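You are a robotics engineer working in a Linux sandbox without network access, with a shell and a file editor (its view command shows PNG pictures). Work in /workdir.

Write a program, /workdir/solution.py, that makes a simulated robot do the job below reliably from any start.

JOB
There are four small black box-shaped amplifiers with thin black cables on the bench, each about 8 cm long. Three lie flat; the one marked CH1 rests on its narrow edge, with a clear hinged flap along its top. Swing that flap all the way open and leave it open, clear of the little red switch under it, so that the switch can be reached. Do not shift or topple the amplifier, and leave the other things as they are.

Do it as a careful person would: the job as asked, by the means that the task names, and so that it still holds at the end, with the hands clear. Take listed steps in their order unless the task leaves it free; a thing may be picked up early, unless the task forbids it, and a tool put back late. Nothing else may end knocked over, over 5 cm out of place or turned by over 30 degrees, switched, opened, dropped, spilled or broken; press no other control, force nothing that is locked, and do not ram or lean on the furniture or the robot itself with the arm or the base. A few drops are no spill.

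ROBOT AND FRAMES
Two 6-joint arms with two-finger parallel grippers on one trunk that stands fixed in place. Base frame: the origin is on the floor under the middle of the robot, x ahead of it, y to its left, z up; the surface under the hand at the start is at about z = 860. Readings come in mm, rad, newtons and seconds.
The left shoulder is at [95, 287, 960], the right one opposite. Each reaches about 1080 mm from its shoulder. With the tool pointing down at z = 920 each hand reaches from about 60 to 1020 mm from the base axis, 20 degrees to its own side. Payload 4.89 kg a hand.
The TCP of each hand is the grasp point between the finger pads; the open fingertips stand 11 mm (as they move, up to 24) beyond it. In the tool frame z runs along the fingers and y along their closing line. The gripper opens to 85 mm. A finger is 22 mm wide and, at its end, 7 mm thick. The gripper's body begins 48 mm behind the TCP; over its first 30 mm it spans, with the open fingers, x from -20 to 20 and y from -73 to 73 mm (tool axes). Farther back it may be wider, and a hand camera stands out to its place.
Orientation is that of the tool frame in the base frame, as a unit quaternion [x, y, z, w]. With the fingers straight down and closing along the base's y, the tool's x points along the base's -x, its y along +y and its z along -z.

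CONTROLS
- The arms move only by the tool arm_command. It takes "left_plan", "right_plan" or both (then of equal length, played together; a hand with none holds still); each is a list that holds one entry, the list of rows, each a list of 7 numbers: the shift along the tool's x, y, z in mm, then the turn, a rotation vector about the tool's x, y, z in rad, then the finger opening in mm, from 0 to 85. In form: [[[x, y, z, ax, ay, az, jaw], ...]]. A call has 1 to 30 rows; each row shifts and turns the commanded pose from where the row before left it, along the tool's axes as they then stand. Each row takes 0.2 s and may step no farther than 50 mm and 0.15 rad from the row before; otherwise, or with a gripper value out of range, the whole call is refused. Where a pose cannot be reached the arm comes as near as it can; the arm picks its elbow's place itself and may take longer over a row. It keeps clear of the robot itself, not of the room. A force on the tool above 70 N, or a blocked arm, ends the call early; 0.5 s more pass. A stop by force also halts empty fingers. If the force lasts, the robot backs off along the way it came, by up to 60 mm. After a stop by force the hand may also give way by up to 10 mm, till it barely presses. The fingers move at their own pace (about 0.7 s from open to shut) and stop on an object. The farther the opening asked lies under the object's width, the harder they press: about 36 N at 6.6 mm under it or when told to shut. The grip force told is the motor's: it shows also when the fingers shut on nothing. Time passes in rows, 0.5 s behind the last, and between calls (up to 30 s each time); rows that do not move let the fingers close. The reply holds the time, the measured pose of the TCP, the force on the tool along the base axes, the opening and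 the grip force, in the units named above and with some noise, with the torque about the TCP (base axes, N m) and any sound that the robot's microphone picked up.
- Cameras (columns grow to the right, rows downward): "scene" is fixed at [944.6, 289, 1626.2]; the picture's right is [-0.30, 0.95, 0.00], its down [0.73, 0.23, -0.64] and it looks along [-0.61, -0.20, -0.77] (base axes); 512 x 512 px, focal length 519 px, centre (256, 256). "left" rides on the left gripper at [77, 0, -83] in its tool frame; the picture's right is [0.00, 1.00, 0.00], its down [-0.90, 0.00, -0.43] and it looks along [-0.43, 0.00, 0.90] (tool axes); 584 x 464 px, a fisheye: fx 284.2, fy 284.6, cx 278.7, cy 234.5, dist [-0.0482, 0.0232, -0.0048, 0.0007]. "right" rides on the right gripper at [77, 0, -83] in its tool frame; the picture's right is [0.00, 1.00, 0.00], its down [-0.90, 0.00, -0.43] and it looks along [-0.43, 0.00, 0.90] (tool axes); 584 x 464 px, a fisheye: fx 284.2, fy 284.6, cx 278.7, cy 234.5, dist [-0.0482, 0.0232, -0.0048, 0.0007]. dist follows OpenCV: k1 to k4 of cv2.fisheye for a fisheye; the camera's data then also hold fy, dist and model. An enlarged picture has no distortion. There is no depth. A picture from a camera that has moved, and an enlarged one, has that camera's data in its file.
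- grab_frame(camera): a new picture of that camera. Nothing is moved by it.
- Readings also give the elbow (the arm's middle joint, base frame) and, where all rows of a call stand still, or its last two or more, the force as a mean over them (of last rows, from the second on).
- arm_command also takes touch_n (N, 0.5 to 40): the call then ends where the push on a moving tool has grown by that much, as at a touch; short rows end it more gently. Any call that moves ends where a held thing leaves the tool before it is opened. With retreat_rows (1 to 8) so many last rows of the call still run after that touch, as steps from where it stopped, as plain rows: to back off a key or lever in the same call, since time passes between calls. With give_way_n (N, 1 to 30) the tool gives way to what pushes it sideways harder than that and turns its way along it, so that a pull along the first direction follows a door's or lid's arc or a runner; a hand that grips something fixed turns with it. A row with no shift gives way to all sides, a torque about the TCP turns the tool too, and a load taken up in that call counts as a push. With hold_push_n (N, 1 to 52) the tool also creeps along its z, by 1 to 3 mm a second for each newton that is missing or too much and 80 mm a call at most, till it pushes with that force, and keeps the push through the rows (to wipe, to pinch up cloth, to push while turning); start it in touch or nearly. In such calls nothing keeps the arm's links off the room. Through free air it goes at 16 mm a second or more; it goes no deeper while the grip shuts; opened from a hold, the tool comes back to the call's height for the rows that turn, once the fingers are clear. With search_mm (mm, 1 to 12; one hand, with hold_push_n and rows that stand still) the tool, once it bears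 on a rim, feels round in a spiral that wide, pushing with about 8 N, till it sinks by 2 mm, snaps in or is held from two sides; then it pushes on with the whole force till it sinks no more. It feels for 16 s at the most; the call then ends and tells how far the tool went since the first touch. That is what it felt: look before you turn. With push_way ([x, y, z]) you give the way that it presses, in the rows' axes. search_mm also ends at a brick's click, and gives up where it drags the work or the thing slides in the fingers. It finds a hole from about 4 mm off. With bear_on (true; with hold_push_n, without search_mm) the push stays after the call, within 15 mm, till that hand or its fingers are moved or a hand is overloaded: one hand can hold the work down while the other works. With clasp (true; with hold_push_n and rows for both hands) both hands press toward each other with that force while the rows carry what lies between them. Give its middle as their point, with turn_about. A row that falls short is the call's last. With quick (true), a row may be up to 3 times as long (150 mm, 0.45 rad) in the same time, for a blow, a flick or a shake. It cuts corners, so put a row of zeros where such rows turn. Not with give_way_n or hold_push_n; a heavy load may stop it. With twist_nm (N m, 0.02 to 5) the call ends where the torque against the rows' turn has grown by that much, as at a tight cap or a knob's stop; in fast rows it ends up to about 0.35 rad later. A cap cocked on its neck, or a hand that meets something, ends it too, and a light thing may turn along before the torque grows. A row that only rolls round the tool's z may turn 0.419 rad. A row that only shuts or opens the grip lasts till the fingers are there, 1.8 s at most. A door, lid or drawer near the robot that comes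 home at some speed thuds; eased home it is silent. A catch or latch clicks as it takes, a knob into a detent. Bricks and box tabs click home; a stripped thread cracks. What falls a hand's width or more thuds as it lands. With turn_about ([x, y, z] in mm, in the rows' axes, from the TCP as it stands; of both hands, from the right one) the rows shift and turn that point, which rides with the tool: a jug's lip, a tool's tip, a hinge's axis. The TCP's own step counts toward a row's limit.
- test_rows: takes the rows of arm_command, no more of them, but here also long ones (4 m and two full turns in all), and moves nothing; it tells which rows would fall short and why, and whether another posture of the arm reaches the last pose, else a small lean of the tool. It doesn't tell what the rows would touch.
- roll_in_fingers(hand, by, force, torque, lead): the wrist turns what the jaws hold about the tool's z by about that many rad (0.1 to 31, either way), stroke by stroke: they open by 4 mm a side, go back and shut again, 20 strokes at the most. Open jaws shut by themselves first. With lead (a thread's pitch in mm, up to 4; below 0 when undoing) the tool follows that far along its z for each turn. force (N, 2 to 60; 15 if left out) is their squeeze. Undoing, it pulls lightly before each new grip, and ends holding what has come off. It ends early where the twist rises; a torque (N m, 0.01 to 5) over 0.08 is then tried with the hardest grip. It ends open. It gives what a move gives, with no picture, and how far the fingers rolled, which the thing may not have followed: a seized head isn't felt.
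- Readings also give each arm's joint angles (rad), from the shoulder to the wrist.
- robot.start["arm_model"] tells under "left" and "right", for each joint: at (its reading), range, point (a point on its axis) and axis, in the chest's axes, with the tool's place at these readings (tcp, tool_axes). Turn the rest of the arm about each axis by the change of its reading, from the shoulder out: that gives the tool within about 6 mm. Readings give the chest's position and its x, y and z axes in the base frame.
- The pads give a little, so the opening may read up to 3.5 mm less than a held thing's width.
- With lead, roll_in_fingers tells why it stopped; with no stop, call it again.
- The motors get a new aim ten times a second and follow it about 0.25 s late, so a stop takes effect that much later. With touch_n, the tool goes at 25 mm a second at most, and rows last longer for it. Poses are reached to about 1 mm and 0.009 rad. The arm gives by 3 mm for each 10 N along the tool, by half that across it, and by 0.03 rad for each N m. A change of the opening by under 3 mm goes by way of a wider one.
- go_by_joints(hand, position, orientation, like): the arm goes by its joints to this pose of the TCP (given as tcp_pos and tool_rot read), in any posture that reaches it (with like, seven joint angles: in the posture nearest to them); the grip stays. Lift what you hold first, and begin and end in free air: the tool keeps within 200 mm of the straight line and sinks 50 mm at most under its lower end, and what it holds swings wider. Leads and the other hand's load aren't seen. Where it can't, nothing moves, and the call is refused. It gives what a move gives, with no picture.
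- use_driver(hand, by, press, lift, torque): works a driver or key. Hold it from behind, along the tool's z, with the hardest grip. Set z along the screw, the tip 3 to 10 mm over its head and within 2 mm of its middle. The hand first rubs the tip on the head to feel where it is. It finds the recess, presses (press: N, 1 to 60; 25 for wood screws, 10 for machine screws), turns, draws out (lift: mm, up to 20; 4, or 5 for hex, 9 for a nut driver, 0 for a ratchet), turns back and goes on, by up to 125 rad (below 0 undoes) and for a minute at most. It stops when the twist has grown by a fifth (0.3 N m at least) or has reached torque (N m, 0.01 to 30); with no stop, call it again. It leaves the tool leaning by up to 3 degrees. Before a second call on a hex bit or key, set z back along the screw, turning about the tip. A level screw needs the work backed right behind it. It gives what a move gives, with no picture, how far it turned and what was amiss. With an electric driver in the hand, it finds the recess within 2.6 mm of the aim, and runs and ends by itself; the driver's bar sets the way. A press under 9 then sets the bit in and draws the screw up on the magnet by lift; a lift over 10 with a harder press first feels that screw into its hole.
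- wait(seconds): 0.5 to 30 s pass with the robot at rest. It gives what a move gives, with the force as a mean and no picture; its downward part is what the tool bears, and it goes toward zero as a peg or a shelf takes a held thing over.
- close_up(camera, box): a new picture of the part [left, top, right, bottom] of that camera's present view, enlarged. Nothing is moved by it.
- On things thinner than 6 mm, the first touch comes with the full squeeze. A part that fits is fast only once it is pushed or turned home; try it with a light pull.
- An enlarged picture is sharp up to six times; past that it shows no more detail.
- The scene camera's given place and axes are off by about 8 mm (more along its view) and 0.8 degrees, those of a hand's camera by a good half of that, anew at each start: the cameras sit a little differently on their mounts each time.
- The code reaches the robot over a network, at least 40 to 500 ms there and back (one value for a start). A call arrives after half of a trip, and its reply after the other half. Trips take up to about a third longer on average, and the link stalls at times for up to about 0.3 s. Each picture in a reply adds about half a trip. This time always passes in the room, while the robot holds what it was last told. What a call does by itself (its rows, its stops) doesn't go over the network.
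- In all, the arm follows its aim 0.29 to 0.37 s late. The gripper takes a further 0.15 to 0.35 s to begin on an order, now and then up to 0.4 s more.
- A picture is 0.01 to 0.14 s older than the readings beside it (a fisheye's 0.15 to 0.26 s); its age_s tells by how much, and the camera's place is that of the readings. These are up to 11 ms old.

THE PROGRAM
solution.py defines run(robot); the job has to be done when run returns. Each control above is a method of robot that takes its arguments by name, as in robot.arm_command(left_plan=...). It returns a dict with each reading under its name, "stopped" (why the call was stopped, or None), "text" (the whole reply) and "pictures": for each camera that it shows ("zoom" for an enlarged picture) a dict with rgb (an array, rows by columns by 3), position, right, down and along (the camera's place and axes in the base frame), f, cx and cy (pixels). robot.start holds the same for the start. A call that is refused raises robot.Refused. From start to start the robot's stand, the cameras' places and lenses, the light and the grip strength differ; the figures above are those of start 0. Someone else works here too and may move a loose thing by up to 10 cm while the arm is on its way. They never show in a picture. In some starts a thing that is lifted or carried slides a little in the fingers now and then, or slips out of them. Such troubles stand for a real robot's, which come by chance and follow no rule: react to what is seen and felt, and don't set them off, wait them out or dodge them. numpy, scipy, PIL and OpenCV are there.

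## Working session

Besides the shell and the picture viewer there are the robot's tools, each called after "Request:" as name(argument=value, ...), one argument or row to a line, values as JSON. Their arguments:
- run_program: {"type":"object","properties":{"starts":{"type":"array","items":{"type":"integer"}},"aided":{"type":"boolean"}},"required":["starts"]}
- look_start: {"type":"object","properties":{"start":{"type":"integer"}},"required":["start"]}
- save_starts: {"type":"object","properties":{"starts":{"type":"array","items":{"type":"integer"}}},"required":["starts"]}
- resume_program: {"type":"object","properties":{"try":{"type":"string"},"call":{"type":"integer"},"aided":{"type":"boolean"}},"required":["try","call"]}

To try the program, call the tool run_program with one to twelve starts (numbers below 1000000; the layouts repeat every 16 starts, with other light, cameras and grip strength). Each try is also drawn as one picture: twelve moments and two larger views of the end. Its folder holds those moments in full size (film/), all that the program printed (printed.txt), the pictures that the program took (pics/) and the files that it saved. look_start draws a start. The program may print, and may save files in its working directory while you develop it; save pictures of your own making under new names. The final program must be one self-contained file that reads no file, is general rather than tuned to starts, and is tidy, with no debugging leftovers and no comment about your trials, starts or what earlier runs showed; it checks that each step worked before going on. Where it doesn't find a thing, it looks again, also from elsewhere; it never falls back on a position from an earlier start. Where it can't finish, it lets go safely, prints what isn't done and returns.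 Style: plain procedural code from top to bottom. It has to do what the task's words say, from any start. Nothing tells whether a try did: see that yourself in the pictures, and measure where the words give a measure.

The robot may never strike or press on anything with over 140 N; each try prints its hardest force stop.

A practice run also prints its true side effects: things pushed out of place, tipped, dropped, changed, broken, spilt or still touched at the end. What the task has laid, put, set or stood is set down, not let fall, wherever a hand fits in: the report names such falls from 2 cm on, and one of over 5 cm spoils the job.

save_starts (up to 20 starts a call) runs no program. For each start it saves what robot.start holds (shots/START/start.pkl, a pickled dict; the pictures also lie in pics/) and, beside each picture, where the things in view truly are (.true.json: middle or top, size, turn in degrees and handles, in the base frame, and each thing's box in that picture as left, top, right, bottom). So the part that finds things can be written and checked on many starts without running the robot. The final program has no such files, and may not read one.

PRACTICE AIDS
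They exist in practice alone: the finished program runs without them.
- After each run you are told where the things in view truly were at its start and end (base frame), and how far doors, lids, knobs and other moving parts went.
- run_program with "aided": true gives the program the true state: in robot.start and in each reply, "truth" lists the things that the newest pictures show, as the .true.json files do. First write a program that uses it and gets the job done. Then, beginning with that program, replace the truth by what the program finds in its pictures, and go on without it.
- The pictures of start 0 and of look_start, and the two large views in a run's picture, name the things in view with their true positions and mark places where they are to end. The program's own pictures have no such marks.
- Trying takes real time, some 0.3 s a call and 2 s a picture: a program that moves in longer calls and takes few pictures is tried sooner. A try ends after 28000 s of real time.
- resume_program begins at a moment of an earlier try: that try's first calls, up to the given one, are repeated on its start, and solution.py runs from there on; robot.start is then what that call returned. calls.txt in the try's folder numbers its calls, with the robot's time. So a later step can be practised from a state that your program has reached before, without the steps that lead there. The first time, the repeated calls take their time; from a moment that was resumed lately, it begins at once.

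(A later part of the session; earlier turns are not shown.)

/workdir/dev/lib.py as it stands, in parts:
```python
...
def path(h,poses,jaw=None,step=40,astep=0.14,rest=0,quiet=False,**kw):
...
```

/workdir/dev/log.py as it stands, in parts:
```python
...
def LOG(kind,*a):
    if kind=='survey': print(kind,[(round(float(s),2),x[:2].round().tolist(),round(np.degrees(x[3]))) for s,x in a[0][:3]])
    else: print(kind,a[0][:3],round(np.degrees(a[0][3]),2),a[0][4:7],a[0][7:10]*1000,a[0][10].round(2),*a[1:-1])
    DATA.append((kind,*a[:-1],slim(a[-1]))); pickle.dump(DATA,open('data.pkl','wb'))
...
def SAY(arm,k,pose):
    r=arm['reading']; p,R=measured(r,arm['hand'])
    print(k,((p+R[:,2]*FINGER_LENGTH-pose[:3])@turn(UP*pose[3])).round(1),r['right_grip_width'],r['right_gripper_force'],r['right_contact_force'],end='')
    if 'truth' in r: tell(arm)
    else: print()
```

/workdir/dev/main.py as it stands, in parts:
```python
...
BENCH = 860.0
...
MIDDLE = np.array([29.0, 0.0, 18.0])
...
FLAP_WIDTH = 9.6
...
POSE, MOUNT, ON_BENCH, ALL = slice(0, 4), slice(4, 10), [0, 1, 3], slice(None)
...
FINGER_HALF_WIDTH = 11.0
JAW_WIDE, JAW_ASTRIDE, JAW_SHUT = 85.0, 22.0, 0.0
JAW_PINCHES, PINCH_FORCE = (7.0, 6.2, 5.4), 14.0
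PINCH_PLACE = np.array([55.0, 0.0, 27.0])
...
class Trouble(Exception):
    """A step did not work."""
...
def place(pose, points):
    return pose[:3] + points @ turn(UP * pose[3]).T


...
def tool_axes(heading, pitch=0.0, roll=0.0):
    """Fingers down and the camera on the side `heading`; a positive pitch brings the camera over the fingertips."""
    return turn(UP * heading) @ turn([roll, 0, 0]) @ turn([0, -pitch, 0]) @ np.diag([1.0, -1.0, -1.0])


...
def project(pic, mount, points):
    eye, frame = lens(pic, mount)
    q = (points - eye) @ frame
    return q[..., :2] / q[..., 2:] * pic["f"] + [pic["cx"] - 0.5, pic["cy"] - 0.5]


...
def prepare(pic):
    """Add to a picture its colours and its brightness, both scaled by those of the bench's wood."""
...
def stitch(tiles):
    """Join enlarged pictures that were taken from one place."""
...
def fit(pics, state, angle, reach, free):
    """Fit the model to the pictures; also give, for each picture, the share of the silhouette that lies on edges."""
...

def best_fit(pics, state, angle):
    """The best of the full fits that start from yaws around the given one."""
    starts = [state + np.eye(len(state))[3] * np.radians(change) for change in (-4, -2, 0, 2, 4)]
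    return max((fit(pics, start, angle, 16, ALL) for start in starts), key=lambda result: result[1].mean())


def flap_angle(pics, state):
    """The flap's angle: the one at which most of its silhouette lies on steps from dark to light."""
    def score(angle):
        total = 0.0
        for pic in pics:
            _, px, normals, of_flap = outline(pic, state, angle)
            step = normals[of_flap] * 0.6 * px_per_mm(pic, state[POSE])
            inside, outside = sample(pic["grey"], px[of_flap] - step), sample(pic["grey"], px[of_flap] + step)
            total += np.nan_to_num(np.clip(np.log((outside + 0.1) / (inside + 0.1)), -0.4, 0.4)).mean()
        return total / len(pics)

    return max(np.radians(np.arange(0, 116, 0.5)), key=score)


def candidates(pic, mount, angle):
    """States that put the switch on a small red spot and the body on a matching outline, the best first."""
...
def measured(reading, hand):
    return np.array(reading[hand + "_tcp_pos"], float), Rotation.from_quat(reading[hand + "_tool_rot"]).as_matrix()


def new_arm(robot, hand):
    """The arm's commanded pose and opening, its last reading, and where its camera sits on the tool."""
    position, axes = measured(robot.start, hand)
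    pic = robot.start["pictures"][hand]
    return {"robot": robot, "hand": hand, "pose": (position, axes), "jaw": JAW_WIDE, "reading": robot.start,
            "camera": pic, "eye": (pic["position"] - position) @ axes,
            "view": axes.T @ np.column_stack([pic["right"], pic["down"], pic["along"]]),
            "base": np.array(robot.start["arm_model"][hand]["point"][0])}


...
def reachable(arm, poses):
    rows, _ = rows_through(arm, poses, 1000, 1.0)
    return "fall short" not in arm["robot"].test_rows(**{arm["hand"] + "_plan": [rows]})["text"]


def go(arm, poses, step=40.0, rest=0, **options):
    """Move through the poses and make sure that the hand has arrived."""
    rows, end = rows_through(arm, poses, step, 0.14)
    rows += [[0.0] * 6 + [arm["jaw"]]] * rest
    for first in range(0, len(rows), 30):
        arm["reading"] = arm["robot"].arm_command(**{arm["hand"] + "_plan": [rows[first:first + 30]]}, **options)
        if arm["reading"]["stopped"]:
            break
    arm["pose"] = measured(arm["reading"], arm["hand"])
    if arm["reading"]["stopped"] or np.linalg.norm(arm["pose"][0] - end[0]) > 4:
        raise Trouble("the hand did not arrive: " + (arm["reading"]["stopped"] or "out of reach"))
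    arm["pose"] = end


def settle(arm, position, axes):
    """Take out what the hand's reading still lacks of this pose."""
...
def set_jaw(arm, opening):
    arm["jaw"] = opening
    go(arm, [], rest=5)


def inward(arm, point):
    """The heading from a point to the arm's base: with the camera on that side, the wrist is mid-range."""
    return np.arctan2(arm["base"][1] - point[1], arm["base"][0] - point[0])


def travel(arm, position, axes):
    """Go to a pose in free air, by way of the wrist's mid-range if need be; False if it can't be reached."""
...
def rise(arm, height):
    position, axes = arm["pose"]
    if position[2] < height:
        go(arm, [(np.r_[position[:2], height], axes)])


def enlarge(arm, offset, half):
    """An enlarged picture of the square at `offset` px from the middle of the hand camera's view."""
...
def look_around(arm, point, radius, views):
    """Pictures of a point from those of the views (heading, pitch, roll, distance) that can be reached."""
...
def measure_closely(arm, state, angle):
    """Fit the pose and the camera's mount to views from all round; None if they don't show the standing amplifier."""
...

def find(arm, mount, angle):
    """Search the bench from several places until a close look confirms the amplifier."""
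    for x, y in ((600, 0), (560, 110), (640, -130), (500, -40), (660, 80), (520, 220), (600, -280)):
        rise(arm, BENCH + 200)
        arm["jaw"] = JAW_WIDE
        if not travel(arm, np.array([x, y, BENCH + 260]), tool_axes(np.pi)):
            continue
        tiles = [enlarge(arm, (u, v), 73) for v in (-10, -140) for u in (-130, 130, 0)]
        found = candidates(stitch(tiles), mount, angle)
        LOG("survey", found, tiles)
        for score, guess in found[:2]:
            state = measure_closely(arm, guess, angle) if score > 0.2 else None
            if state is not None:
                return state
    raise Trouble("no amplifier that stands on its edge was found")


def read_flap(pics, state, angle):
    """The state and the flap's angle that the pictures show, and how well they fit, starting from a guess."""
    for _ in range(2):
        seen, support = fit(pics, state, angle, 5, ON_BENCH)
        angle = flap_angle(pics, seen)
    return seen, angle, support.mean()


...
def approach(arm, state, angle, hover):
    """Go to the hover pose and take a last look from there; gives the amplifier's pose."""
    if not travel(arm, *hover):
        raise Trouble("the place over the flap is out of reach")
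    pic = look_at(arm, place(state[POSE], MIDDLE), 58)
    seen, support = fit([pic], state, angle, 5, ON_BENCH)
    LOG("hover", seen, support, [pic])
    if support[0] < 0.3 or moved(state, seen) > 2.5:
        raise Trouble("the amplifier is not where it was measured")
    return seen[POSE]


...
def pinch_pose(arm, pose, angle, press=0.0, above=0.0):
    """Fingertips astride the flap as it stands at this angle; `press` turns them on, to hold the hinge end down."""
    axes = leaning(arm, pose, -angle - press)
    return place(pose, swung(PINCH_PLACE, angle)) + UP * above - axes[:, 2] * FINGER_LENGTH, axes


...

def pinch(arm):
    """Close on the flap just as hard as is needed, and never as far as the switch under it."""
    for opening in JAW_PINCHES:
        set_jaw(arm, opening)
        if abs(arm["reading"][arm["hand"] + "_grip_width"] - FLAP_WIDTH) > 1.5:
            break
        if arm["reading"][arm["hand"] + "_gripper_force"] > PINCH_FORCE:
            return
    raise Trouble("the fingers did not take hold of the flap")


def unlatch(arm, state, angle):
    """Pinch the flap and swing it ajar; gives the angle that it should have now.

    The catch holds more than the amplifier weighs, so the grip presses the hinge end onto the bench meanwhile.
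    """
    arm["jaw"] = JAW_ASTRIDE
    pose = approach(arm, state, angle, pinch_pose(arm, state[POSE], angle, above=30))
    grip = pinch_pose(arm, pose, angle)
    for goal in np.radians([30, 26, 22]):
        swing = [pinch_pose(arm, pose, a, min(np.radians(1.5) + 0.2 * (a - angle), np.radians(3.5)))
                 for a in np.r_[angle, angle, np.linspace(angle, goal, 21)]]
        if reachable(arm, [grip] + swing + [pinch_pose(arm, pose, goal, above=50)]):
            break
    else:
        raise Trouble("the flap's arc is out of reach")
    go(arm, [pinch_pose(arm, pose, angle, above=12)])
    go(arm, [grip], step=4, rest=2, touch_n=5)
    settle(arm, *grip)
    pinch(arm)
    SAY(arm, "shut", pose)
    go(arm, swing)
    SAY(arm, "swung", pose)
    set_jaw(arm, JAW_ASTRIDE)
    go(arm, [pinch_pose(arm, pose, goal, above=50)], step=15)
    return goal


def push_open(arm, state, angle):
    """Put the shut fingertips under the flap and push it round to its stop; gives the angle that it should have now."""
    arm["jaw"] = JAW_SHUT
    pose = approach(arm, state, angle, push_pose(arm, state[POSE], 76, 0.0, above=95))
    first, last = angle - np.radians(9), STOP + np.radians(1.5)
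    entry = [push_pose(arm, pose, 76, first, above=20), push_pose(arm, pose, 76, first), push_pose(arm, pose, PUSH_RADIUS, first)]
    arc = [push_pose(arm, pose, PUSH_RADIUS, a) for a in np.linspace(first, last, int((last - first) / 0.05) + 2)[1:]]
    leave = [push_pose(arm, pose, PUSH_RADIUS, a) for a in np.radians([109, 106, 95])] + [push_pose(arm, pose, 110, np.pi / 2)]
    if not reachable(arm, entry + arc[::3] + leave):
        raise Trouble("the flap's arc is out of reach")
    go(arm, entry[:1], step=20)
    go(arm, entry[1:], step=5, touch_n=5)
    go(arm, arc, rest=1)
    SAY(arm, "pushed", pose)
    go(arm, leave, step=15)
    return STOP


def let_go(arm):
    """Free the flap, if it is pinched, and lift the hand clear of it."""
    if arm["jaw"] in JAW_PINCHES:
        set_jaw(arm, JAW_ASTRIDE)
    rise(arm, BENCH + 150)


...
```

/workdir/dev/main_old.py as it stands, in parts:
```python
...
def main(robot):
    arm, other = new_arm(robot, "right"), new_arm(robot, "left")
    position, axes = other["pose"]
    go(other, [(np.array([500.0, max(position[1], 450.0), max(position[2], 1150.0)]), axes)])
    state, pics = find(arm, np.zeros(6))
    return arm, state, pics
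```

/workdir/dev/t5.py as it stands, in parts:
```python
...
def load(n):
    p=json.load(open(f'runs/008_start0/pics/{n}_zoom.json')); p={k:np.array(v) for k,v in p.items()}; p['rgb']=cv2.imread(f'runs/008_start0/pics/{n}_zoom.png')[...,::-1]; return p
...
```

Request:
run_program(
  starts=[3,4,5,6],
)

```text
start 3: the program ran to its end; ended at 14 s after 12 calls; force stops 0; side effects: none; picture: runs/015_start3/film.png
truly, at the start (base frame, mm): fibre amplifier cover middle [567.0, 66.0, 888.0], turned to -0.0 degrees (shut 0.0, open 110.0); carton lid middle [477.0, -312.0, 972.0], turned to -0.0 degrees (shut 0.0, open 175.0); grey cable coil middle [509.0, -98.0, 867.0], turned -10.0 degrees; grey sensor lead middle [570.0, -170.0, 866.0]; black sensor lead middle [600.0, 163.0, 865.0]; cable marker sleeve middle [615.0, 185.0, 863.0], turned 38.0 degrees; angled pick head middle [626.0, -94.0, 871.0], turned 49.0 degrees; black sensor lead middle [568.0, 121.0, 867.0]; sprung pick pad middle [628.0, -57.0, 875.0], slid to -0.0 (shut 0.0, open 3.0); parts carton middle [475.0, -312.0, 916.0], turned 91.0 degrees; black cable coil middle [520.0, 96.0, 870.0], turned 47.0 degrees; angled pick head plunger middle [636.0, -143.0, 873.0], slid to -0.0 (shut 0.0, open 5.0); fibre amplifier cover middle [622.0, -13.0, 874.0], turned to 0.0 degrees (shut 0.0, open 110.0); fibre amplifier middle [577.0, 29.0, 865.0], turned 76.0 degrees; black sensor lead middle [660.0, 191.0, 863.0]; fibre amplifier cover middle [590.0, 20.0, 865.0], turned to 0.0 degrees (shut 0.0, open 110.0)
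truly, at the end (base frame, mm): fibre amplifier cover middle [567.0, 66.0, 888.0], turned to -0.0 degrees (shut 0.0, open 110.0); fibre amplifier middle [569.0, 72.0, 872.0], turned 75.0 degrees; black sensor lead middle [568.0, 121.0, 867.0]; black sensor lead middle [610.0, 76.0, 868.0]; black cable coil middle [520.0, 96.0, 870.0], turned 47.0 degrees; fibre amplifier middle [613.0, 112.0, 867.0], turned 108.0 degrees; black sensor lead middle [577.0, 65.0, 864.0]; fibre amplifier cover middle [629.0, 111.0, 868.0], turned to -0.0 degrees (shut 0.0, open 110.0); cable marker sleeve middle [587.0, 74.0, 863.0], turned 35.0 degrees; black sensor lead middle [600.0, 163.0, 865.0]; fibre amplifier middle [577.0, 29.0, 865.0], turned 76.0 degrees; fibre amplifier cover middle [590.0, 20.0, 865.0], turned to 0.0 degrees (shut 0.0, open 110.0); cable marker sleeve middle [615.0, 185.0, 863.0], turned 38.0 degrees; fibre amplifier middle [631.0, 1.0, 876.0], turned 124.0 degrees; black cable coil middle [659.0, 149.0, 864.0], turned 90.0 degrees; black cable coil middle [624.0, 14.0, 867.0], turned -97.0 degrees
truly, parts that move: fibre amplifier cover turns from 0 (shut) to 110 (open) degrees: -0 at the start, -0 to -0 on the way, -0 at the end; carton lid turns from 0 (shut) to 175 (open) degrees: -0 at the start, -0 to -0 on the way, -0 at the end; sprung pick pad slides from 0 (shut) to 3 (open) mm: -0 at the start, -0 to -0 on the way, -0 at the end; angled pick head plunger slides from 0 (shut) to 5 (open) mm: -0 at the start, -0 to -0 on the way, -0 at the end; fibre amplifier cover turns from 0 (shut) to 110 (open) degrees: 0 at the start, 0 to 0 on the way, 0 at the end; fibre amplifier cover turns from 0 (shut) to 110 (open) degrees: 0 at the start, 0 to 0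 on the way, 0 at the end; fibre amplifier cover turns from 0 (shut) to 110 (open) degrees: -0 at the start, -0 to -0 on the way, -0 at the end
survey [(0.16, [583.0, 55.0], 264), (0.13, [571.0, 101.0], 258), (0.05, [591.0, 13.0], 312)]
Not done: the flap is not known to be open: the hand did not arrive: out of reach

start 4: the program ran to its end; ended at 124 s after 67 calls; force stops 0; side effects: none; picture: runs/015_start4/film.png
truly, at the start (base frame, mm): fibre amplifier cover middle [617.0, 17.0, 888.0], turned to -0.0 degrees (shut 0.0, open 110.0); carton lid middle [527.0, -362.0, 972.0], turned to -0.0 degrees (shut 0.0, open 175.0); grey cable coil middle [559.0, -147.0, 867.0], turned -10.0 degrees; parts carton middle [526.0, -362.0, 916.0], turned 91.0 degrees; grey sensor lead middle [621.0, -220.0, 866.0]; angled pick head middle [676.0, -144.0, 871.0], turned 49.0 degrees; angled pick head plunger middle [686.0, -192.0, 873.0], slid to -0.0 (shut 0.0, open 5.0); sprung pick pad middle [678.0, -107.0, 875.0], slid to -0.0 (shut 0.0, open 3.0); side pick head plunger middle [688.0, -266.0, 872.0], slid to -0.0 (shut 0.0, open 5.0); grey sensor lead middle [665.0, -331.0, 876.0]; fibre amplifier cover middle [672.0, -62.0, 874.0], turned to 0.0 degrees (shut 0.0, open 110.0); side pick head middle [725.0, -228.0, 871.0], turned -89.0 degrees; fibre amplifier middle [627.0, -21.0, 865.0], turned 76.0 degrees; fibre amplifier middle [681.0, -49.0, 876.0], turned 124.0 degrees; fibre amplifier cover middle [640.0, -30.0, 865.0], turned to 0.0 degrees (shut 0.0, open 110.0); grey cable coil middle [716.0, -107.0, 865.0], turned 31.0 degrees
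truly, at the end (base frame, mm): fibre amplifier cover middle [630.0, 62.0, 917.0], turned to 110.0 degrees (shut 0.0, open 110.0); fibre amplifier mode switch middle [610.0, -10.0, 886.0], slid to 0.0 (shut 0.0, open 3.0); fibre amplifier middle [619.0, 22.0, 872.0], turned 75.0 degrees; black sensor lead middle [653.0, -20.0, 874.0]; fibre amplifier middle [627.0, -21.0, 865.0], turned 76.0 degrees; black sensor lead middle [627.0, 15.0, 864.0]; black sensor lead middle [660.0, 26.0, 868.0]; fibre amplifier cover middle [640.0, -30.0, 865.0], turned to 0.0 degrees (shut 0.0, open 110.0); fibre amplifier middle [681.0, -49.0, 876.0], turned 124.0 degrees; fibre amplifier cover middle [672.0, -62.0, 874.0], turned to 0.0 degrees (shut 0.0, open 110.0); cable marker sleeve middle [637.0, 24.0, 863.0], turned 35.0 degrees; black cable coil middle [570.0, 46.0, 870.0], turned 47.0 degrees; black sensor lead middle [618.0, 70.0, 867.0]; black cable coil middle [674.0, -36.0, 867.0], turned -97.0 degrees; fibre amplifier middle [663.0, 63.0, 867.0], turned 108.0 degrees; fibre amplifier cover middle [679.0, 62.0, 868.0], turned to -0.0 degrees (shut 0.0, open 110.0)
truly, parts that move: fibre amplifier cover turns from 0 (shut) to 110 (open) degrees: -0 at the start, -0 to -0 on the way, -0 at the end; carton lid turns from 0 (shut) to 175 (open) degrees: -0 at the start, -0 to -0 on the way, -0 at the end; angled pick head plunger slides from 0 (shut) to 5 (open) mm: -0 at the start, -0 to -0 on the way, -0 at the end; sprung pick pad slides from 0 (shut) to 3 (open) mm: -0 at the start, -0 to -0 on the way, -0 at the end; side pick head plunger slides from 0 (shut) to 5 (open) mm: -0 at the start, -0 to -0 on the way, -0 at the end; fibre amplifier cover turns from 0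 (shut) to 110 (open) degrees: 0 at the start, 0 to 0 on the way, 0 at the end; fibre amplifier cover turns from 0 (shut) to 110 (open) degrees: 0 at the start, 0 to 0 on the way, 0 at the end; fibre amplifier cover turns from 0 (shut) to 110 (open) degrees: -0 at the start, -0 to -0 on the way, -0 at the end
survey [(0.35, [629.0, 44.0], 252), (0.1, [726.0, -42.0], 222), (0.02, [631.0, 2.0], 327)]
close [626.14  48.98 860.07] 255.16 [ 4.35  0.18 -9.37] [-0.48 -1.03  1.17] -0.0 [0.55 0.47 0.24 0.89 0.65 0.41]
hover [626.03  49.01 860.07] 255.16 [ 4.35  0.18 -9.37] [-0.48 -1.03  1.17] -0.0 [0.8]
shut [54.6  0.1 26.7] 9.7 28.7 [0.1, -0.5, -0.8]
swung [46.7  0.  55.7] 9.7 29.1 [0.6, -1.5, 4.8]
check [626.23  48.16 860.07] 255.13 [ 4.35  0.18 -9.37] [-0.48 -1.03  1.17] -0.0 0.4717218494075019 32.5
hover [626.46  48.42 860.07] 255.14 [ 4.35  0.18 -9.37] [-0.48 -1.03  1.17] -0.0 [0.72]
pushed [-11.5  -1.4  74.9] 0.0 32.8 [0.3, -1.4, 0.2]
check [626.22  48.13 860.07] 255.02 [ 4.35  0.18 -9.37] [-0.48 -1.03  1.17] -0.0 0.43794456032879214 110.5
The flap is all the way open.

start 5: the program ran to its end; ended at 169 s after 114 calls; force stops 0; side effects: none; picture: runs/015_start5/film.png
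truly, at the start (base frame, mm): fibre amplifier cover middle [617.0, -34.0, 888.0], turned to -0.0 degrees (shut 0.0, open 110.0); carton lid middle [527.0, -412.0, 972.0], turned to -0.0 degrees (shut 0.0, open 175.0); parts carton middle [525.0, -412.0, 916.0], turned 91.0 degrees; black sensor lead middle [650.0, 63.0, 865.0]; black sensor lead middle [618.0, 21.0, 867.0]; cable marker sleeve middle [665.0, 85.0, 863.0], turned 38.0 degrees; black cable coil middle [570.0, -4.0, 870.0], turned 47.0 degrees; grey cable coil middle [559.0, -198.0, 867.0], turned -10.0 degrees; fibre amplifier middle [619.0, -28.0, 872.0], turned 75.0 degrees; grey sensor lead middle [620.0, -270.0, 866.0]; fibre amplifier middle [663.0, 12.0, 867.0], turned 108.0 degrees; black sensor lead middle [710.0, 91.0, 863.0]; fibre amplifier cover middle [679.0, 11.0, 868.0], turned to -0.0 degrees (shut 0.0, open 110.0); black cable coil middle [709.0, 49.0, 864.0], turned 90.0 degrees; cable marker sleeve middle [637.0, -26.0, 863.0], turned 35.0 degrees; black sensor lead middle [660.0, -24.0, 868.0]
truly, at the end (base frame, mm): fibre amplifier cover middle [630.0, 12.0, 917.0], turned to 110.0 degrees (shut 0.0, open 110.0); fibre amplifier mode switch middle [611.0, -60.0, 886.0], slid to 0.0 (shut 0.0, open 3.0); fibre amplifier middle [619.0, -28.0, 872.0], turned 75.0 degrees; black sensor lead middle [654.0, -70.0, 874.0]; fibre amplifier middle [628.0, -74.0, 865.0], turned 71.0 degrees; black sensor lead middle [628.0, -36.0, 864.0]; black sensor lead middle [661.0, -24.0, 868.0]; fibre amplifier cover middle [641.0, -84.0, 865.0], turned to -0.0 degrees (shut 0.0, open 110.0); fibre amplifier middle [682.0, -99.0, 876.0], turned 124.0 degrees; cable marker sleeve middle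 [637.0, -27.0, 863.0], turned 36.0 degrees; fibre amplifier cover middle [672.0, -113.0, 875.0], turned to 0.0 degrees (shut 0.0, open 110.0); black cable coil middle [570.0, -4.0, 870.0], turned 47.0 degrees; black sensor lead middle [618.0, 21.0, 867.0]; black cable coil middle [674.0, -86.0, 867.0], turned -97.0 degrees; fibre amplifier middle [662.0, 12.0, 866.0], turned 108.0 degrees; fibre amplifier cover middle [679.0, 12.0, 868.0], turned to -0.0 degrees (shut 0.0, open 110.0)
truly, parts that move: fibre amplifier cover turns from 0 (shut) to 110 (open) degrees: -0 at the start, -0 to 110 on the way, 110 at the end; carton lid turns from 0 (shut) to 175 (open) degrees: -0 at the start, -0 to -0 on the way, -0 at the end; fibre amplifier cover turns from 0 (shut) to 110 (open) degrees: -0 at the start, -0 to -0 on the way, -0 at the end; side pick head plunger slides from 0 (shut) to 5 (open) mm: -0 at the start, -0 to -0 on the way, -0 at the end; angled pick head plunger slides from 0 (shut) to 5 (open) mm: -0 at the start, -0 to -0 on the way, -0 at the end; sprung pick pad slides from 0 (shut) to 3 (open) mm: -0 at the start, -0 to -0 on the way, -0 at the end; fibre amplifier cover turns from 0 (shut) to 110 (open) degrees: 0 at the start, 0 to 0 on the way, 0 at the end; upright head plunger slides from 0 (shut) to 5 (open) mm: -0 at the start, -0 to -0 on the way, -0 at the end
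survey [(0.47, [628.0, -8.0], 255), (0.1, [656.0, -82.0], 297), (0.07, [451.0, 186.0], 21)]
close [626.08  -1.55 860.  ] 255.3 [ 4.48 -1.19 -2.28] [-0.34  7.14 -0.5 ] 0.02 [0.42 0.49 0.29 0.81 0.63 0.39]
hover [626.06  -2.14 860.  ] 253.2 [ 4.48 -1.19 -2.28] [-0.34  7.14 -0.5 ] 0.02 [0.24]
Looking again, since the amplifier is not where it was measured
check [626.27  -1.44 860.  ] 255.18 [ 4.48 -1.19 -2.28] [-0.34  7.14 -0.5 ] 0.02 0.5674300758011898 0.0
hover [626.4   -1.38 860.  ] 255.07 [ 4.48 -1.19 -2.28] [-0.34  7.14 -0.5 ] 0.02 [0.55]
Looking again, since the fingers did not take hold of the flap
check [626.29  -1.16 860.  ] 255.3 [ 4.48 -1.19 -2.28] [-0.34  7.14 -0.5 ] 0.02 0.549307211960561 0.5
hover [626.36  -1.5  860.  ] 253.08 [ 4.48 -1.19 -2.28] [-0.34  7.14 -0.5 ] 0.02 [0.25]
Looking again, since the amplifier is not where it was measured
check [626.26  -1.55 860.  ] 255.26 [ 4.48 -1.19 -2.28] [-0.34  7.14 -0.5 ] 0.02 0.5668227285236696 0.0
hover [626.39  -1.4  860.  ] 255.21 [ 4.48 -1.19 -2.28] [-0.34  7.14 -0.5 ] 0.02 [0.59]
shut [55.4 -0.3 26.8] 9.6 14.2 [-0.3, 0.2, -0.2]
swung [47.4 -0.4 54.9] 9.6 13.6 [-0.4, -0.4, 2.2]
check [626.22  -1.53 860.  ] 255.46 [ 4.48 -1.19 -2.28] [-0.34  7.14 -0.5 ] 0.02 0.5370095198470485 31.0
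hover [626.05  -1.5  860.  ] 255.35 [ 4.48 -1.19 -2.28] [-0.34  7.14 -0.5 ] 0.02 [0.84]
pushed [-12.5   0.1  75.1] 0.0 17.1 [0.1, 0.2, 0.1]
check [626.48  -1.54 860.  ] 255.39 [ 4.48 -1.19 -2.28] [-0.34  7.14 -0.5 ] 0.02 0.38203443014239863 110.5
The flap is all the way open.

start 6: the program ran to its end; ended at 116 s after 77 calls; force stops 0; side effects: none; picture: runs/015_start6/film.png
truly, at the start (base frame, mm): fibre amplifier cover middle [567.0, 66.0, 888.0], turned to -0.0 degrees (shut 0.0, open 110.0); carton lid middle [477.0, -312.0, 972.0], turned to -0.0 degrees (shut 0.0, open 175.0); grey sensor lead middle [570.0, -170.0, 866.0]; grey cable coil middle [509.0, -98.0, 867.0], turned -10.0 degrees; angled pick head middle [626.0, -94.0, 871.0], turned 49.0 degrees; angled pick head plunger middle [636.0, -143.0, 873.0], slid to -0.0 (shut 0.0, open 5.0); parts carton middle [475.0, -312.0, 916.0], turned 91.0 degrees; side pick head plunger middle [638.0, -216.0, 872.0], slid to -0.0 (shut 0.0, open 5.0); black sensor lead middle [600.0, 163.0, 865.0]; cable marker sleeve middle [615.0, 185.0, 863.0], turned 38.0 degrees; sprung pick pad middle [628.0, -57.0, 875.0], slid to -0.0 (shut 0.0, open 3.0); black sensor lead middle [568.0, 121.0, 867.0]; grey sensor lead middle [615.0, -282.0, 876.0]; side pick head middle [675.0, -178.0, 871.0], turned -89.0 degrees; black cable coil middle [520.0, 96.0, 870.0], turned 47.0 degrees; fibre amplifier cover middle [622.0, -13.0, 874.0], turned to 0.0 degrees (shut 0.0, open 110.0)
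truly, at the end (base frame, mm): fibre amplifier cover middle [579.0, 113.0, 917.0], turned to 110.0 degrees (shut 0.0, open 110.0); fibre amplifier mode switch middle [560.0, 40.0, 886.0], slid to 0.0 (shut 0.0, open 3.0); fibre amplifier middle [569.0, 73.0, 872.0], turned 75.0 degrees; black sensor lead middle [603.0, 30.0, 874.0]; fibre amplifier middle [577.0, 29.0, 865.0], turned 76.0 degrees; black sensor lead middle [577.0, 65.0, 864.0]; black sensor lead middle [610.0, 76.0, 868.0]; fibre amplifier cover middle [590.0, 20.0, 865.0], turned to 0.0 degrees (shut 0.0, open 110.0); fibre amplifier middle [631.0, 1.0, 876.0], turned 124.0 degrees; fibre amplifier cover middle [622.0, -13.0, 874.0], turned to 0.0 degrees (shut 0.0, open 110.0); cable marker sleeve middle [587.0, 74.0, 863.0], turned 35.0 degrees; black cable coil middle [520.0, 96.0, 870.0], turned 48.0 degrees; black cable coil middle [624.0, 14.0, 867.0], turned -97.0 degrees; black sensor lead middle [567.0, 121.0, 867.0]; fibre amplifier middle [613.0, 112.0, 867.0], turned 108.0 degrees; fibre amplifier cover middle [629.0, 111.0, 868.0], turned to -0.0 degrees (shut 0.0, open 110.0)
truly, parts that move: fibre amplifier cover turns from 0 (shut) to 110 (open) degrees: -0 at the start, -0 to -0 on the way, -0 at the end; carton lid turns from 0 (shut) to 175 (open) degrees: -0 at the start, -0 to -0 on the way, -0 at the end; angled pick head plunger slides from 0 (shut) to 5 (open) mm: -0 at the start, -0 to -0 on the way, -0 at the end; side pick head plunger slides from 0 (shut) to 5 (open) mm: -0 at the start, -0 to -0 on the way, -0 at the end; sprung pick pad slides from 0 (shut) to 3 (open) mm: -0 at the start, -0 to -0 on the way, -0 at the end; fibre amplifier cover turns from 0 (shut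) to 110 (open) degrees: 0 at the start, 0 to 0 on the way, 0 at the end; fibre amplifier cover turns from 0 (shut) to 110 (open) degrees: 0 at the start, 0 to 0 on the way, 0 at the end; fibre amplifier cover turns from 0 (shut) to 110 (open) degrees: -0 at the start, -0 to -0 on the way, -0 at the end
survey [(0.16, [573.0, 56.0], 273), (0.15, [570.0, 102.0], 258), (0.01, [596.0, 18.0], 306)]
survey [(0.4, [574.0, 100.0], 255), (0.1, [604.0, 25.0], 297), (0.08, [579.0, 55.0], 330)]
close [576.07  98.64 860.23] 254.9 [-2.13  1.76  5.66] [ 0.17 -2.45  1.25] 0.07 [0.5  0.41 0.28 0.71 0.6  0.45]
hover [576.24  98.58 860.23] 254.88 [-2.13  1.76  5.66] [ 0.17 -2.45  1.25] 0.07 [0.57]
shut [55.1  0.2 27.1] 9.6 14.2 [0.4, 0.2, 0.1]
swung [46.5 -0.9 55.2] 9.6 14.5 [0.3, -1.0, 2.8]
check [575.69  99.03 860.23] 254.73 [-2.13  1.76  5.66] [ 0.17 -2.45  1.25] 0.07 0.44503683799602783 29.500000000000004
hover [575.85  99.06 860.23] 254.83 [-2.13  1.76  5.66] [ 0.17 -2.45  1.25] 0.07 [0.6]
pushed [-12.4  -0.1  75.6] 0.3 15.2 [0.0, 0.0, 0.3]
check [575.65  98.77 860.23] 254.46 [-2.13  1.76  5.66] [ 0.17 -2.45  1.25] 0.07 0.36804621848739494 111.0
The flap is all the way open.
```

```bash
cd /workdir; cat runs/015_start3/calls.txt | tr '\n' ';'; echo; python3 - <<'E'
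import sys,pickle; sys.path.insert(0,'dev')
from main import *
D=pickle.load(open('runs/015_start5/data.pkl','rb'))
ims=[d[-1][-1]['rgb'][...,::-1] for d in D if d[0] in('check',)]
ims=[cv2.resize(i[120:520,170:420],None,fx=1.2,fy=1.2) for i in ims]
D=pickle.load(open('runs/015_start3/data.pkl','rb'))
W=stitch([prepare(p) for p in D[0][-1]]); st=D[0][1][1][1]; c=project(W,np.zeros(6),place(st[POSE],MIDDLE)).astype(int)
w=np.clip(W['colour'][c[1]-150:c[1]+150,c[0]-150:c[0]+150,::-1],0,255).astype(np.uint8)
cv2.imwrite('pics/a.png',np.hstack(ims+[cv2.resize(w,(480,480))]))
E
```

```text
1 0.2 s test_rows;2 2.7 s arm_command;3 3.0 s test_rows;4 5.6 s arm_command;5 5.9 s close_up;6 6.6 s close_up;7 7.2 s close_up;8 7.7 s close_up;9 8.3 s close_up;10 9.0 s close_up;11 11.2 s test_rows;12 13.4 s arm_command;
```

View /workdir/pics/a.png

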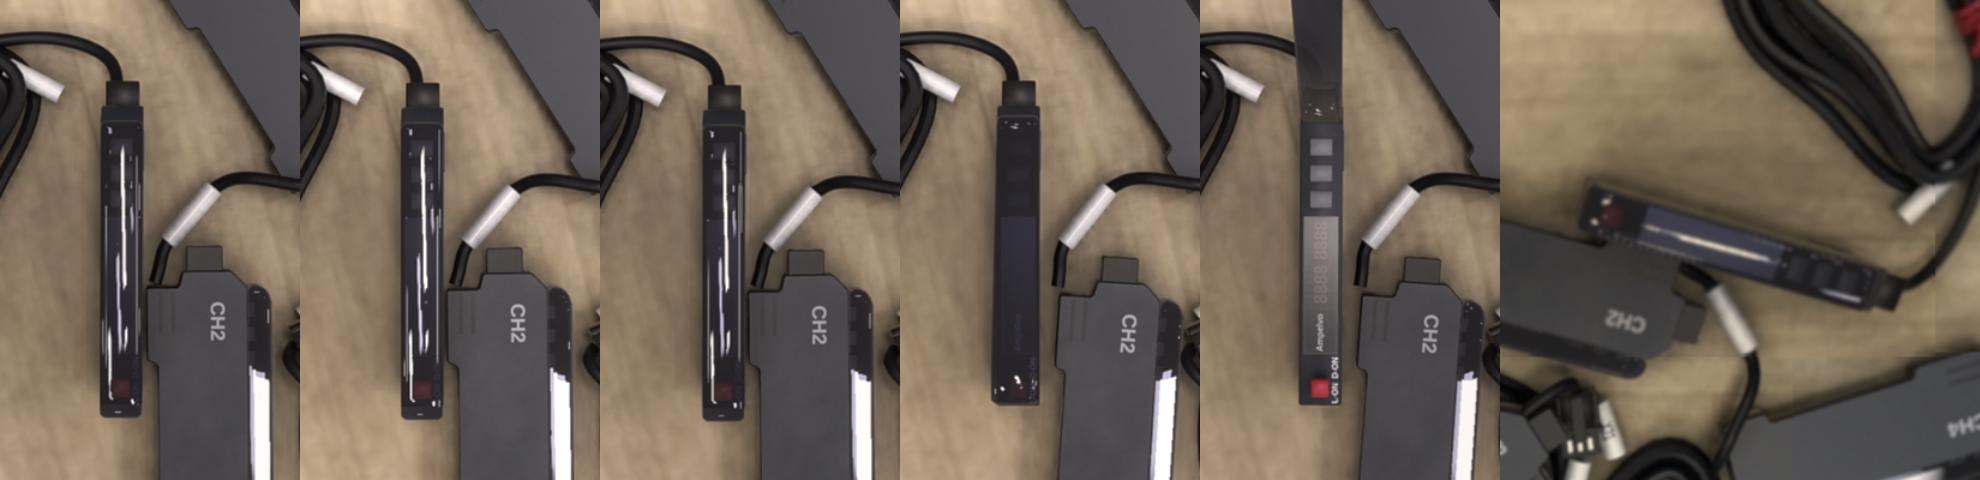

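```bash
cd /workdir; python3 - <<'E'
s=open('dev/main.py').read()
s=s.replace("JAW_WIDE, JAW_ASTRIDE, JAW_SHUT = 85.0, 22.0, 0.0\nJAW_PINCHES, PINCH_FORCE = (7.0, 6.2, 5.4), 14.0","JAW_WIDE, JAW_ASTRIDE, JAW_PINCH, JAW_SHUT = 85.0, 22.0, 5.5, 0.0\nHOLD_DOWN_N = 3.0")
s=s.replace('if arm["jaw"] in JAW_PINCHES:','if arm["jaw"] == JAW_PINCH:')
i=s.index('def pinch(arm):'); j=s.index('def push_open(')
s=s[:i]+'''def unlatch(arm, state, angle):
    """Pinch the flap and swing it ajar; gives the angle that it should have now.

    The catch holds more than the amplifier weighs, so the grip presses the hinge end onto the bench meanwhile.
    """
    arm["jaw"] = JAW_ASTRIDE
    pose = approach(arm, state, angle, pinch_pose(arm, state[POSE], angle, above=30))
    grip = pinch_pose(arm, pose, angle)
    presses = np.radians([2.0, 3.0, 4.0])
    for goal in np.radians([30, 26, 22]):
        if reachable(arm, [grip] + [pinch_pose(arm, pose, goal, presses[-1], above) for above in (0, 50)]):
            break
    else:
        raise Trouble("the flap's arc is out of reach")
    go(arm, [pinch_pose(arm, pose, angle, above=12)])
    go(arm, [grip], step=4, rest=2, touch_n=5)
    settle(arm, *grip)
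    set_jaw(arm, JAW_PINCH)
    SAY(arm, "shut", pose)
    if abs(sensed(arm, "grip_width") - FLAP_WIDTH) > 1.5 or sensed(arm, "gripper_force") < 5:
        raise Trouble("the fingers did not take hold of the flap")
    unloaded = sensed(arm, "contact_force")[2]
    for press in presses:
        go(arm, [pinch_pose(arm, pose, angle, press)], rest=4)
        SAY(arm, "press", pose)
        if sensed(arm, "contact_force")[2] - unloaded > HOLD_DOWN_N:
            break
    go(arm, [pinch_pose(arm, pose, a, press) for a in angle + (goal - angle) * np.linspace(0, 1, 25)[1:] ** 1.5])
    SAY(arm, "swung", pose)
    set_jaw(arm, JAW_ASTRIDE)
    go(arm, [pinch_pose(arm, pose, goal, press, above=50)], step=15)
    return goal


'''+s[j:]
s=s.replace('''def new_arm(''','''def sensed(arm, name):
    return arm["reading"][arm["hand"] + "_" + name]


def new_arm(''')
i=s.index('def best_fit('); j=s.index('def flap_angle(')
s=s[:i]+'''def best_fit(pics, state, angle, starts, free):
    """The best supported of the fits that begin at the starts, each a change of yaw (degrees) and a reach."""
    fits = [fit(pics, state + np.eye(len(state))[3] * np.radians(change), angle, reach, free) for change, reach in starts]
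    return max(fits, key=lambda result: result[1].mean())


'''+s[j:]
s=s.replace("best_fit(pics, state, angle)\n","best_fit(pics, state, angle, [(change, 16) for change in (-4, -2, 0, 2, 4)], ALL)\n")
s=s.replace("seen, support = fit(pics, state, angle, 5, ON_BENCH)","seen, support = best_fit(pics, state, angle, [(0, 0), (0, 5)], ON_BENCH)")
s=s.replace("seen, support = fit([pic], state, angle, 5, ON_BENCH)","seen, support = best_fit([pic], state, angle, [(0, 0), (0, 5)], ON_BENCH)")
i=s.index('def find('); j=s.index('def read_flap(')
s=s[:i]+'''def search_from(arm, station, mount, angle):
    """Survey the bench from one place, then look at the likeliest spots from straight above and from all round."""
    if not travel(arm, station, tool_axes(np.pi)):
        return None
    tiles = [enlarge(arm, (u, v), 73) for v in (-10, -140) for u in (-130, 130, 0)]
    found = candidates(stitch(tiles), mount, angle)
    LOG("survey", found, tiles)
    for score, guess in found[:3]:
        if 0.05 < score < 0.3:
            middle = place(guess[POSE], MIDDLE)
            pics = look_around(arm, middle, 90, [(inward(arm, middle), 25, 0, 280)])
            score, guess = (candidates(pics[0], mount, angle) + [(0, None)])[0] if pics else (score, guess)
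            LOG("above", [(score, guess)] if guess is not None else [], pics)
        state = measure_closely(arm, guess, angle) if score > 0.2 else None
        if state is not None:
            return state
    return None


def find(arm, mount, angle):
    """Search the bench from several places until a close look confirms the amplifier."""
    for x, y in ((600, 0), (560, 110), (640, -130), (500, -40), (660, 80), (520, 220), (600, -280)):
        rise(arm, BENCH + 200)
        arm["jaw"] = JAW_WIDE
        try:
            state = search_from(arm, np.array([x, y, BENCH + 260]), mount, angle)
        except Trouble as trouble:
            print("Looking from elsewhere, since", trouble)
            continue
        if state is not None:
            return state
    raise Trouble("no amplifier that stands on its edge was found")


'''+s[j:]
s=s.replace('''        raise Trouble("the hand did not arrive''','''        LOG("short", arm, end)
        raise Trouble("the hand did not arrive''')
open('dev/main.py','w').write(s)
l=open('dev/log.py').read()
l=l.replace("    if kind=='survey':","    if kind=='short': print('SHORT',a[0]['pose'][0],a[1][0],Rotation.from_matrix(a[0]['pose'][1].T@a[1][1]).as_rotvec(),[l for l in a[0]['reading']['text'].split('\\n') if not l.startswith(('left_','chest'))]); return\n    if kind in('survey','above'):")
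l=l.replace("a[0][4:7],a[0][7:10]*1000,a[0][10].round(2),*a[1:-1])","*[np.round(x,2) for x in a[1:-1]])")
open('dev/log.py','w').write(l)
E
cat dev/main.py dev/log.py > solution.py; cat > dev/e13.py <<'E'
def run(robot):
    arm, other = new_arm(robot, "right"), new_arm(robot, "left")
    position, axes = other["pose"]; print(position, arm['pose'][0])
    travel(other, np.array([500.0, max(position[1], 450.0), max(position[2], BENCH + 290)]), axes)
    for x,y in((600,0),(560,110),(640,-130)):
        try: print(travel(arm,np.array([x,y,BENCH+260]),tool_axes(np.pi)),measured(arm['reading'],'right')[0],sensed(arm,'joint angles'))
        except Trouble as t: print(t); r=robot.wait(seconds=1); print(measured(r,'right')[0])
E
cat dev/main.py dev/log.py dev/e13.py > solution.py
```

```text
(no output)
```

Request:
run_program(
  starts=[3],
  aided=true,
)

```text
start 3: the program ran to its end; ended at 11 s after 8 calls; force stops 0; side effects: none; picture: runs/016_start3/film.png
truly, at the start (base frame, mm): fibre amplifier cover middle [567.0, 66.0, 888.0], turned to -0.0 degrees (shut 0.0, open 110.0); carton lid middle [477.0, -312.0, 972.0], turned to -0.0 degrees (shut 0.0, open 175.0); grey cable coil middle [509.0, -98.0, 867.0], turned -10.0 degrees; grey sensor lead middle [570.0, -170.0, 866.0]; black sensor lead middle [600.0, 163.0, 865.0]; cable marker sleeve middle [615.0, 185.0, 863.0], turned 38.0 degrees; angled pick head middle [626.0, -94.0, 871.0], turned 49.0 degrees; black sensor lead middle [568.0, 121.0, 867.0]; sprung pick pad middle [628.0, -57.0, 875.0], slid to -0.0 (shut 0.0, open 3.0); parts carton middle [475.0, -312.0, 916.0], turned 91.0 degrees; black cable coil middle [520.0, 96.0, 870.0], turned 47.0 degrees; angled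 pick head plunger middle [636.0, -143.0, 873.0], slid to -0.0 (shut 0.0, open 5.0); fibre amplifier cover middle [622.0, -13.0, 874.0], turned to 0.0 degrees (shut 0.0, open 110.0); fibre amplifier middle [577.0, 29.0, 865.0], turned 76.0 degrees; black sensor lead middle [660.0, 191.0, 863.0]; fibre amplifier cover middle [590.0, 20.0, 865.0], turned to 0.0 degrees (shut 0.0, open 110.0)
truly, at the end (base frame, mm): fibre amplifier cover middle [567.0, 66.0, 888.0], turned to -0.0 degrees (shut 0.0, open 110.0); angled pick head plunger middle [636.0, -143.0, 873.0], slid to -0.0 (shut 0.0, open 5.0); sprung pick pad middle [685.0, -138.0, 876.0], slid to -0.0 (shut 0.0, open 3.0); angled pick head middle [626.0, -94.0, 871.0], turned 49.0 degrees; grey sensor lead middle [664.0, -102.0, 870.0]; sprung pick pad middle [628.0, -57.0, 875.0], slid to -0.0 (shut 0.0, open 3.0); side pick head middle [675.0, -178.0, 871.0], turned -89.0 degrees; side pick head plunger middle [638.0, -216.0, 872.0], slid to -0.0 (shut 0.0, open 5.0); grey sensor lead middle [570.0, -170.0, 866.0]; grey cable coil middle [666.0, -58.0, 865.0], turned 31.0 degrees; stop unit middle [731.0, -84.0, 875.0], turned 166.0 degrees; black sensor lead middle [732.0, -182.0, 868.0]; fibre amplifier cover middle [622.0, -13.0, 874.0], turned to 0.0 degrees (shut 0.0, open 110.0); angle sensor plug middle [741.0, -146.0, 864.0], turned 66.0 degrees; fibre amplifier middle [631.0, 1.0, 876.0], turned 124.0 degrees; carton lid middle [477.0, -312.0, 972.0], turned to -0.0 degrees (shut 0.0, open 175.0)
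truly, parts that move: fibre amplifier cover turns from 0 (shut) to 110 (open) degrees: -0 at the start, -0 to -0 on the way, -0 at the end; carton lid turns from 0 (shut) to 175 (open) degrees: -0 at the start, -0 to -0 on the way, -0 at the end; sprung pick pad slides from 0 (shut) to 3 (open) mm: -0 at the start, -0 to -0 on the way, -0 at the end; angled pick head plunger slides from 0 (shut) to 5 (open) mm: -0 at the start, -0 to -0 on the way, -0 at the end; fibre amplifier cover turns from 0 (shut) to 110 (open) degrees: 0 at the start, 0 to 0 on the way, 0 at the end; fibre amplifier cover turns from 0 (shut) to 110 (open) degrees: 0 at the start, 0 to 0 on the way, 0 at the end; fibre amplifier cover turns from 0 (shut) to 110 (open) degrees: -0 at the start, -0 to -0 on the way, -0 at the end; side pick head plunger slides from 0 (shut) to 5 (open) mm: -0 at the start, -0 to -0 on the way, -0 at the end
[ 492.4  267.9 1146.8] [ 464.   -97.7 1157.7]
True [ 599.7    0.1 1119.6] [0.464, 0.435, 0.0, 1.096, 1.531, 1.571, 0.464]
True [ 560.6  108.  1117. ] [0.627, 0.559, 0.0, 0.915, 1.473, 1.571, 0.627]
True [ 640.3 -130.9 1120.6] [0.255, 0.342, 0.0, 1.223, 1.564, 1.571, 0.253]
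```

```bash
cd /workdir; python3 - <<'E'
import pickle
s=pickle.load(open('shots/3/start.pkl','rb'))
m=s['arm_model']['right']
for k,v in m.items(): print(k,v)
E
```

```text
at [0.41085, 0.01763, 0.0, 1.51529, 1.53292, 1.5708, 0.41103]
range [[-2.96706, 2.96706], [-1.65806, 1.95477], [0.0, 0.0], [0.03491, 2.86234], [-1.15192, 4.76475], [-2.96706, 2.96706], [-3.05433, 3.05433]]
point [[60.0, -420.0, 0.0], [4.9, -293.5, 0.0], [4.9, -293.5, 0.0], [64.1, -410.6, 424.9], [423.2, -254.1, 439.8], [372.5, -137.7, 439.8], [464.1, -97.8, 339.8]]
axis [[0.0, 0.0, 1.0], [-0.3994, 0.9168, 0.0], [0.0, 0.0, 0.0], [-0.3994, 0.9168, 0.0], [0.3994, -0.9168, 0.0], [-0.9168, -0.3994, 0.0], [0.0, 0.0, -1.0]]
slides [False, False, False, False, False, False, False]
tcp [464.1, -97.7, 197.8]
tool_axes [[-1.0, 0.0, 0.0], [0.0, 1.0, 0.0], [0.0, 0.0, -1.0]]
```

```bash
cd /workdir; cat > dev/e13.py <<'E'
def run(robot):
    arm, other = new_arm(robot, "right"), new_arm(robot, "left")
    position, axes = other["pose"]
    travel(other, np.array([500.0, max(position[1], 450.0), max(position[2], BENCH + 290)]), axes)
    for x,y in((600,0),(560,110),(640,-130),(560,110),(520,220)):
        try: travel(arm,np.array([x,y,BENCH+260]),tool_axes(np.pi))
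        except Trouble as t: print(t)
        print(x,y,measured(arm['reading'],'right')[0],sensed(arm,'contact_force'),arm['reading']['text'].split('\n')[-1][:200],*[measured(robot.wait(seconds=0.5),'right')[0] for _ in range(3)])
E
cat dev/main.py dev/log.py dev/e13.py > solution.py
```

```text
(no output)
```

Request:
run_program(
  starts=[3],
  aided=true,
)

```text
start 3: the program ran to its end; ended at 37 s after 27 calls; force stops 0; side effects: none; picture: runs/017_start3/film.png
truly, at the start (base frame, mm): fibre amplifier cover middle [567.0, 66.0, 888.0], turned to -0.0 degrees (shut 0.0, open 110.0); carton lid middle [477.0, -312.0, 972.0], turned to -0.0 degrees (shut 0.0, open 175.0); grey cable coil middle [509.0, -98.0, 867.0], turned -10.0 degrees; grey sensor lead middle [570.0, -170.0, 866.0]; black sensor lead middle [600.0, 163.0, 865.0]; cable marker sleeve middle [615.0, 185.0, 863.0], turned 38.0 degrees; angled pick head middle [626.0, -94.0, 871.0], turned 49.0 degrees; black sensor lead middle [568.0, 121.0, 867.0]; sprung pick pad middle [628.0, -57.0, 875.0], slid to -0.0 (shut 0.0, open 3.0); parts carton middle [475.0, -312.0, 916.0], turned 91.0 degrees; black cable coil middle [520.0, 96.0, 870.0], turned 47.0 degrees; angled pick head plunger middle [636.0, -143.0, 873.0], slid to -0.0 (shut 0.0, open 5.0); fibre amplifier cover middle [622.0, -13.0, 874.0], turned to 0.0 degrees (shut 0.0, open 110.0); fibre amplifier middle [577.0, 29.0, 865.0], turned 76.0 degrees; black sensor lead middle [660.0, 191.0, 863.0]; fibre amplifier cover middle [590.0, 20.0, 865.0], turned to 0.0 degrees (shut 0.0, open 110.0)
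truly, at the end (base frame, mm): fibre amplifier cover middle [567.0, 66.0, 888.0], turned to -0.0 degrees (shut 0.0, open 110.0); black sensor lead middle [600.0, 163.0, 865.0]; black sensor lead middle [568.0, 121.0, 867.0]; cable marker sleeve middle [615.0, 185.0, 863.0], turned 38.0 degrees; black cable coil middle [520.0, 96.0, 870.0], turned 47.0 degrees; fibre amplifier middle [613.0, 112.0, 867.0], turned 108.0 degrees; fibre amplifier middle [569.0, 72.0, 872.0], turned 75.0 degrees; black sensor lead middle [660.0, 191.0, 863.0]; fibre amplifier cover middle [629.0, 111.0, 868.0], turned to -0.0 degrees (shut 0.0, open 110.0); black cable coil middle [659.0, 149.0, 864.0], turned 90.0 degrees; cable marker sleeve middle [587.0, 74.0, 863.0], turned 35.0 degrees; black sensor lead middle [610.0, 76.0, 868.0]; slot sensor plug middle [705.0, 286.0, 864.0], turned -55.0 degrees; fibre amplifier middle [577.0, 29.0, 865.0], turned 76.0 degrees; slot sensor hank middle [730.0, 212.0, 869.0], turned 162.0 degrees; black sensor lead middle [729.0, 254.0, 867.0]
truly, parts that move: fibre amplifier cover turns from 0 (shut) to 110 (open) degrees: -0 at the start, -0 to -0 on the way, -0 at the end; carton lid turns from 0 (shut) to 175 (open) degrees: -0 at the start, -0 to -0 on the way, -0 at the end; sprung pick pad slides from 0 (shut) to 3 (open) mm: -0 at the start, -0 to -0 on the way, -0 at the end; angled pick head plunger slides from 0 (shut) to 5 (open) mm: -0 at the start, -0 to -0 on the way, -0 at the end; fibre amplifier cover turns from 0 (shut) to 110 (open) degrees: 0 at the start, 0 to 0 on the way, 0 at the end; fibre amplifier cover turns from 0 (shut) to 110 (open) degrees: 0 at the start, 0 to 0 on the way, 0 at the end; fibre amplifier cover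 turns from 0 (shut) to 110 (open) degrees: -0 at the start, -0 to -0 on the way, -0 at the end; side pick head plunger slides from 0 (shut) to 5 (open) mm: -0 at the start, -0 to -0 on the way, -0 at the end
600 0 [ 599.7    1.  1119.6] [0.3, 0.0, -0.6] chest axes: [[1.0, 0.0, 0.0], [0.0, 1.0, 0.0], [0.0, 0.0, 1.0]] [ 599.7    1.  1119.6] [ 599.7    1.  1119.6] [ 599.7    1.  1119.6]
560 110 [ 560.4  108.3 1116.7] [0.2, -0.3, -0.5] chest axes: [[1.0, 0.0, 0.0], [0.0, 1.0, 0.0], [0.0, 0.0, 1.0]] [ 560.5  108.2 1116.7] [ 560.5  108.2 1116.7] [ 560.5  108.2 1116.7]
640 -130 [ 640.9 -130.4 1120.5] [0.1, 0.4, 0.3] chest axes: [[1.0, 0.0, 0.0], [0.0, 1.0, 0.0], [0.0, 0.0, 1.0]] [ 640.8 -130.4 1120.5] [ 640.8 -130.4 1120.5] [ 640.9 -130.4 1120.5]
560 110 [ 557.5  110.2 1119.3] [-0.3, -0.6, 0.6] chest axes: [[1.0, 0.0, 0.0], [0.0, 1.0, 0.0], [0.0, 0.0, 1.0]] [ 557.5  110.1 1119.3] [ 557.5  110.1 1119.3] [ 557.5  110.1 1119.3]
520 220 [ 518.1  218.1 1120.1] [-0.5, 0.4, 0.0] chest axes: [[1.0, 0.0, 0.0], [0.0, 1.0, 0.0], [0.0, 0.0, 1.0]] [ 518.2  218.1 1120.1] [ 518.2  218.1 1120.1] [ 518.2  218.1 1120.1]
```

```bash
cd /workdir; python3 - <<'E'
s=open('dev/main.py').read()
s=s.replace('np.linalg.norm(arm["pose"][0] - end[0]) > 4:','np.linalg.norm(arm["pose"][0] - end[0]) > 8:')
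s=s.replace('''    go(arm, entry[1:], step=5, touch_n=5)
''','''    go(arm, entry[1:2], step=5, rest=2, touch_n=5)
    settle(arm, *entry[1])
    go(arm, entry[2:], step=5, touch_n=5)
''')
open('dev/main.py','w').write(s)
E
cat dev/main.py dev/log.py > solution.py
```

```text
(no output)
```

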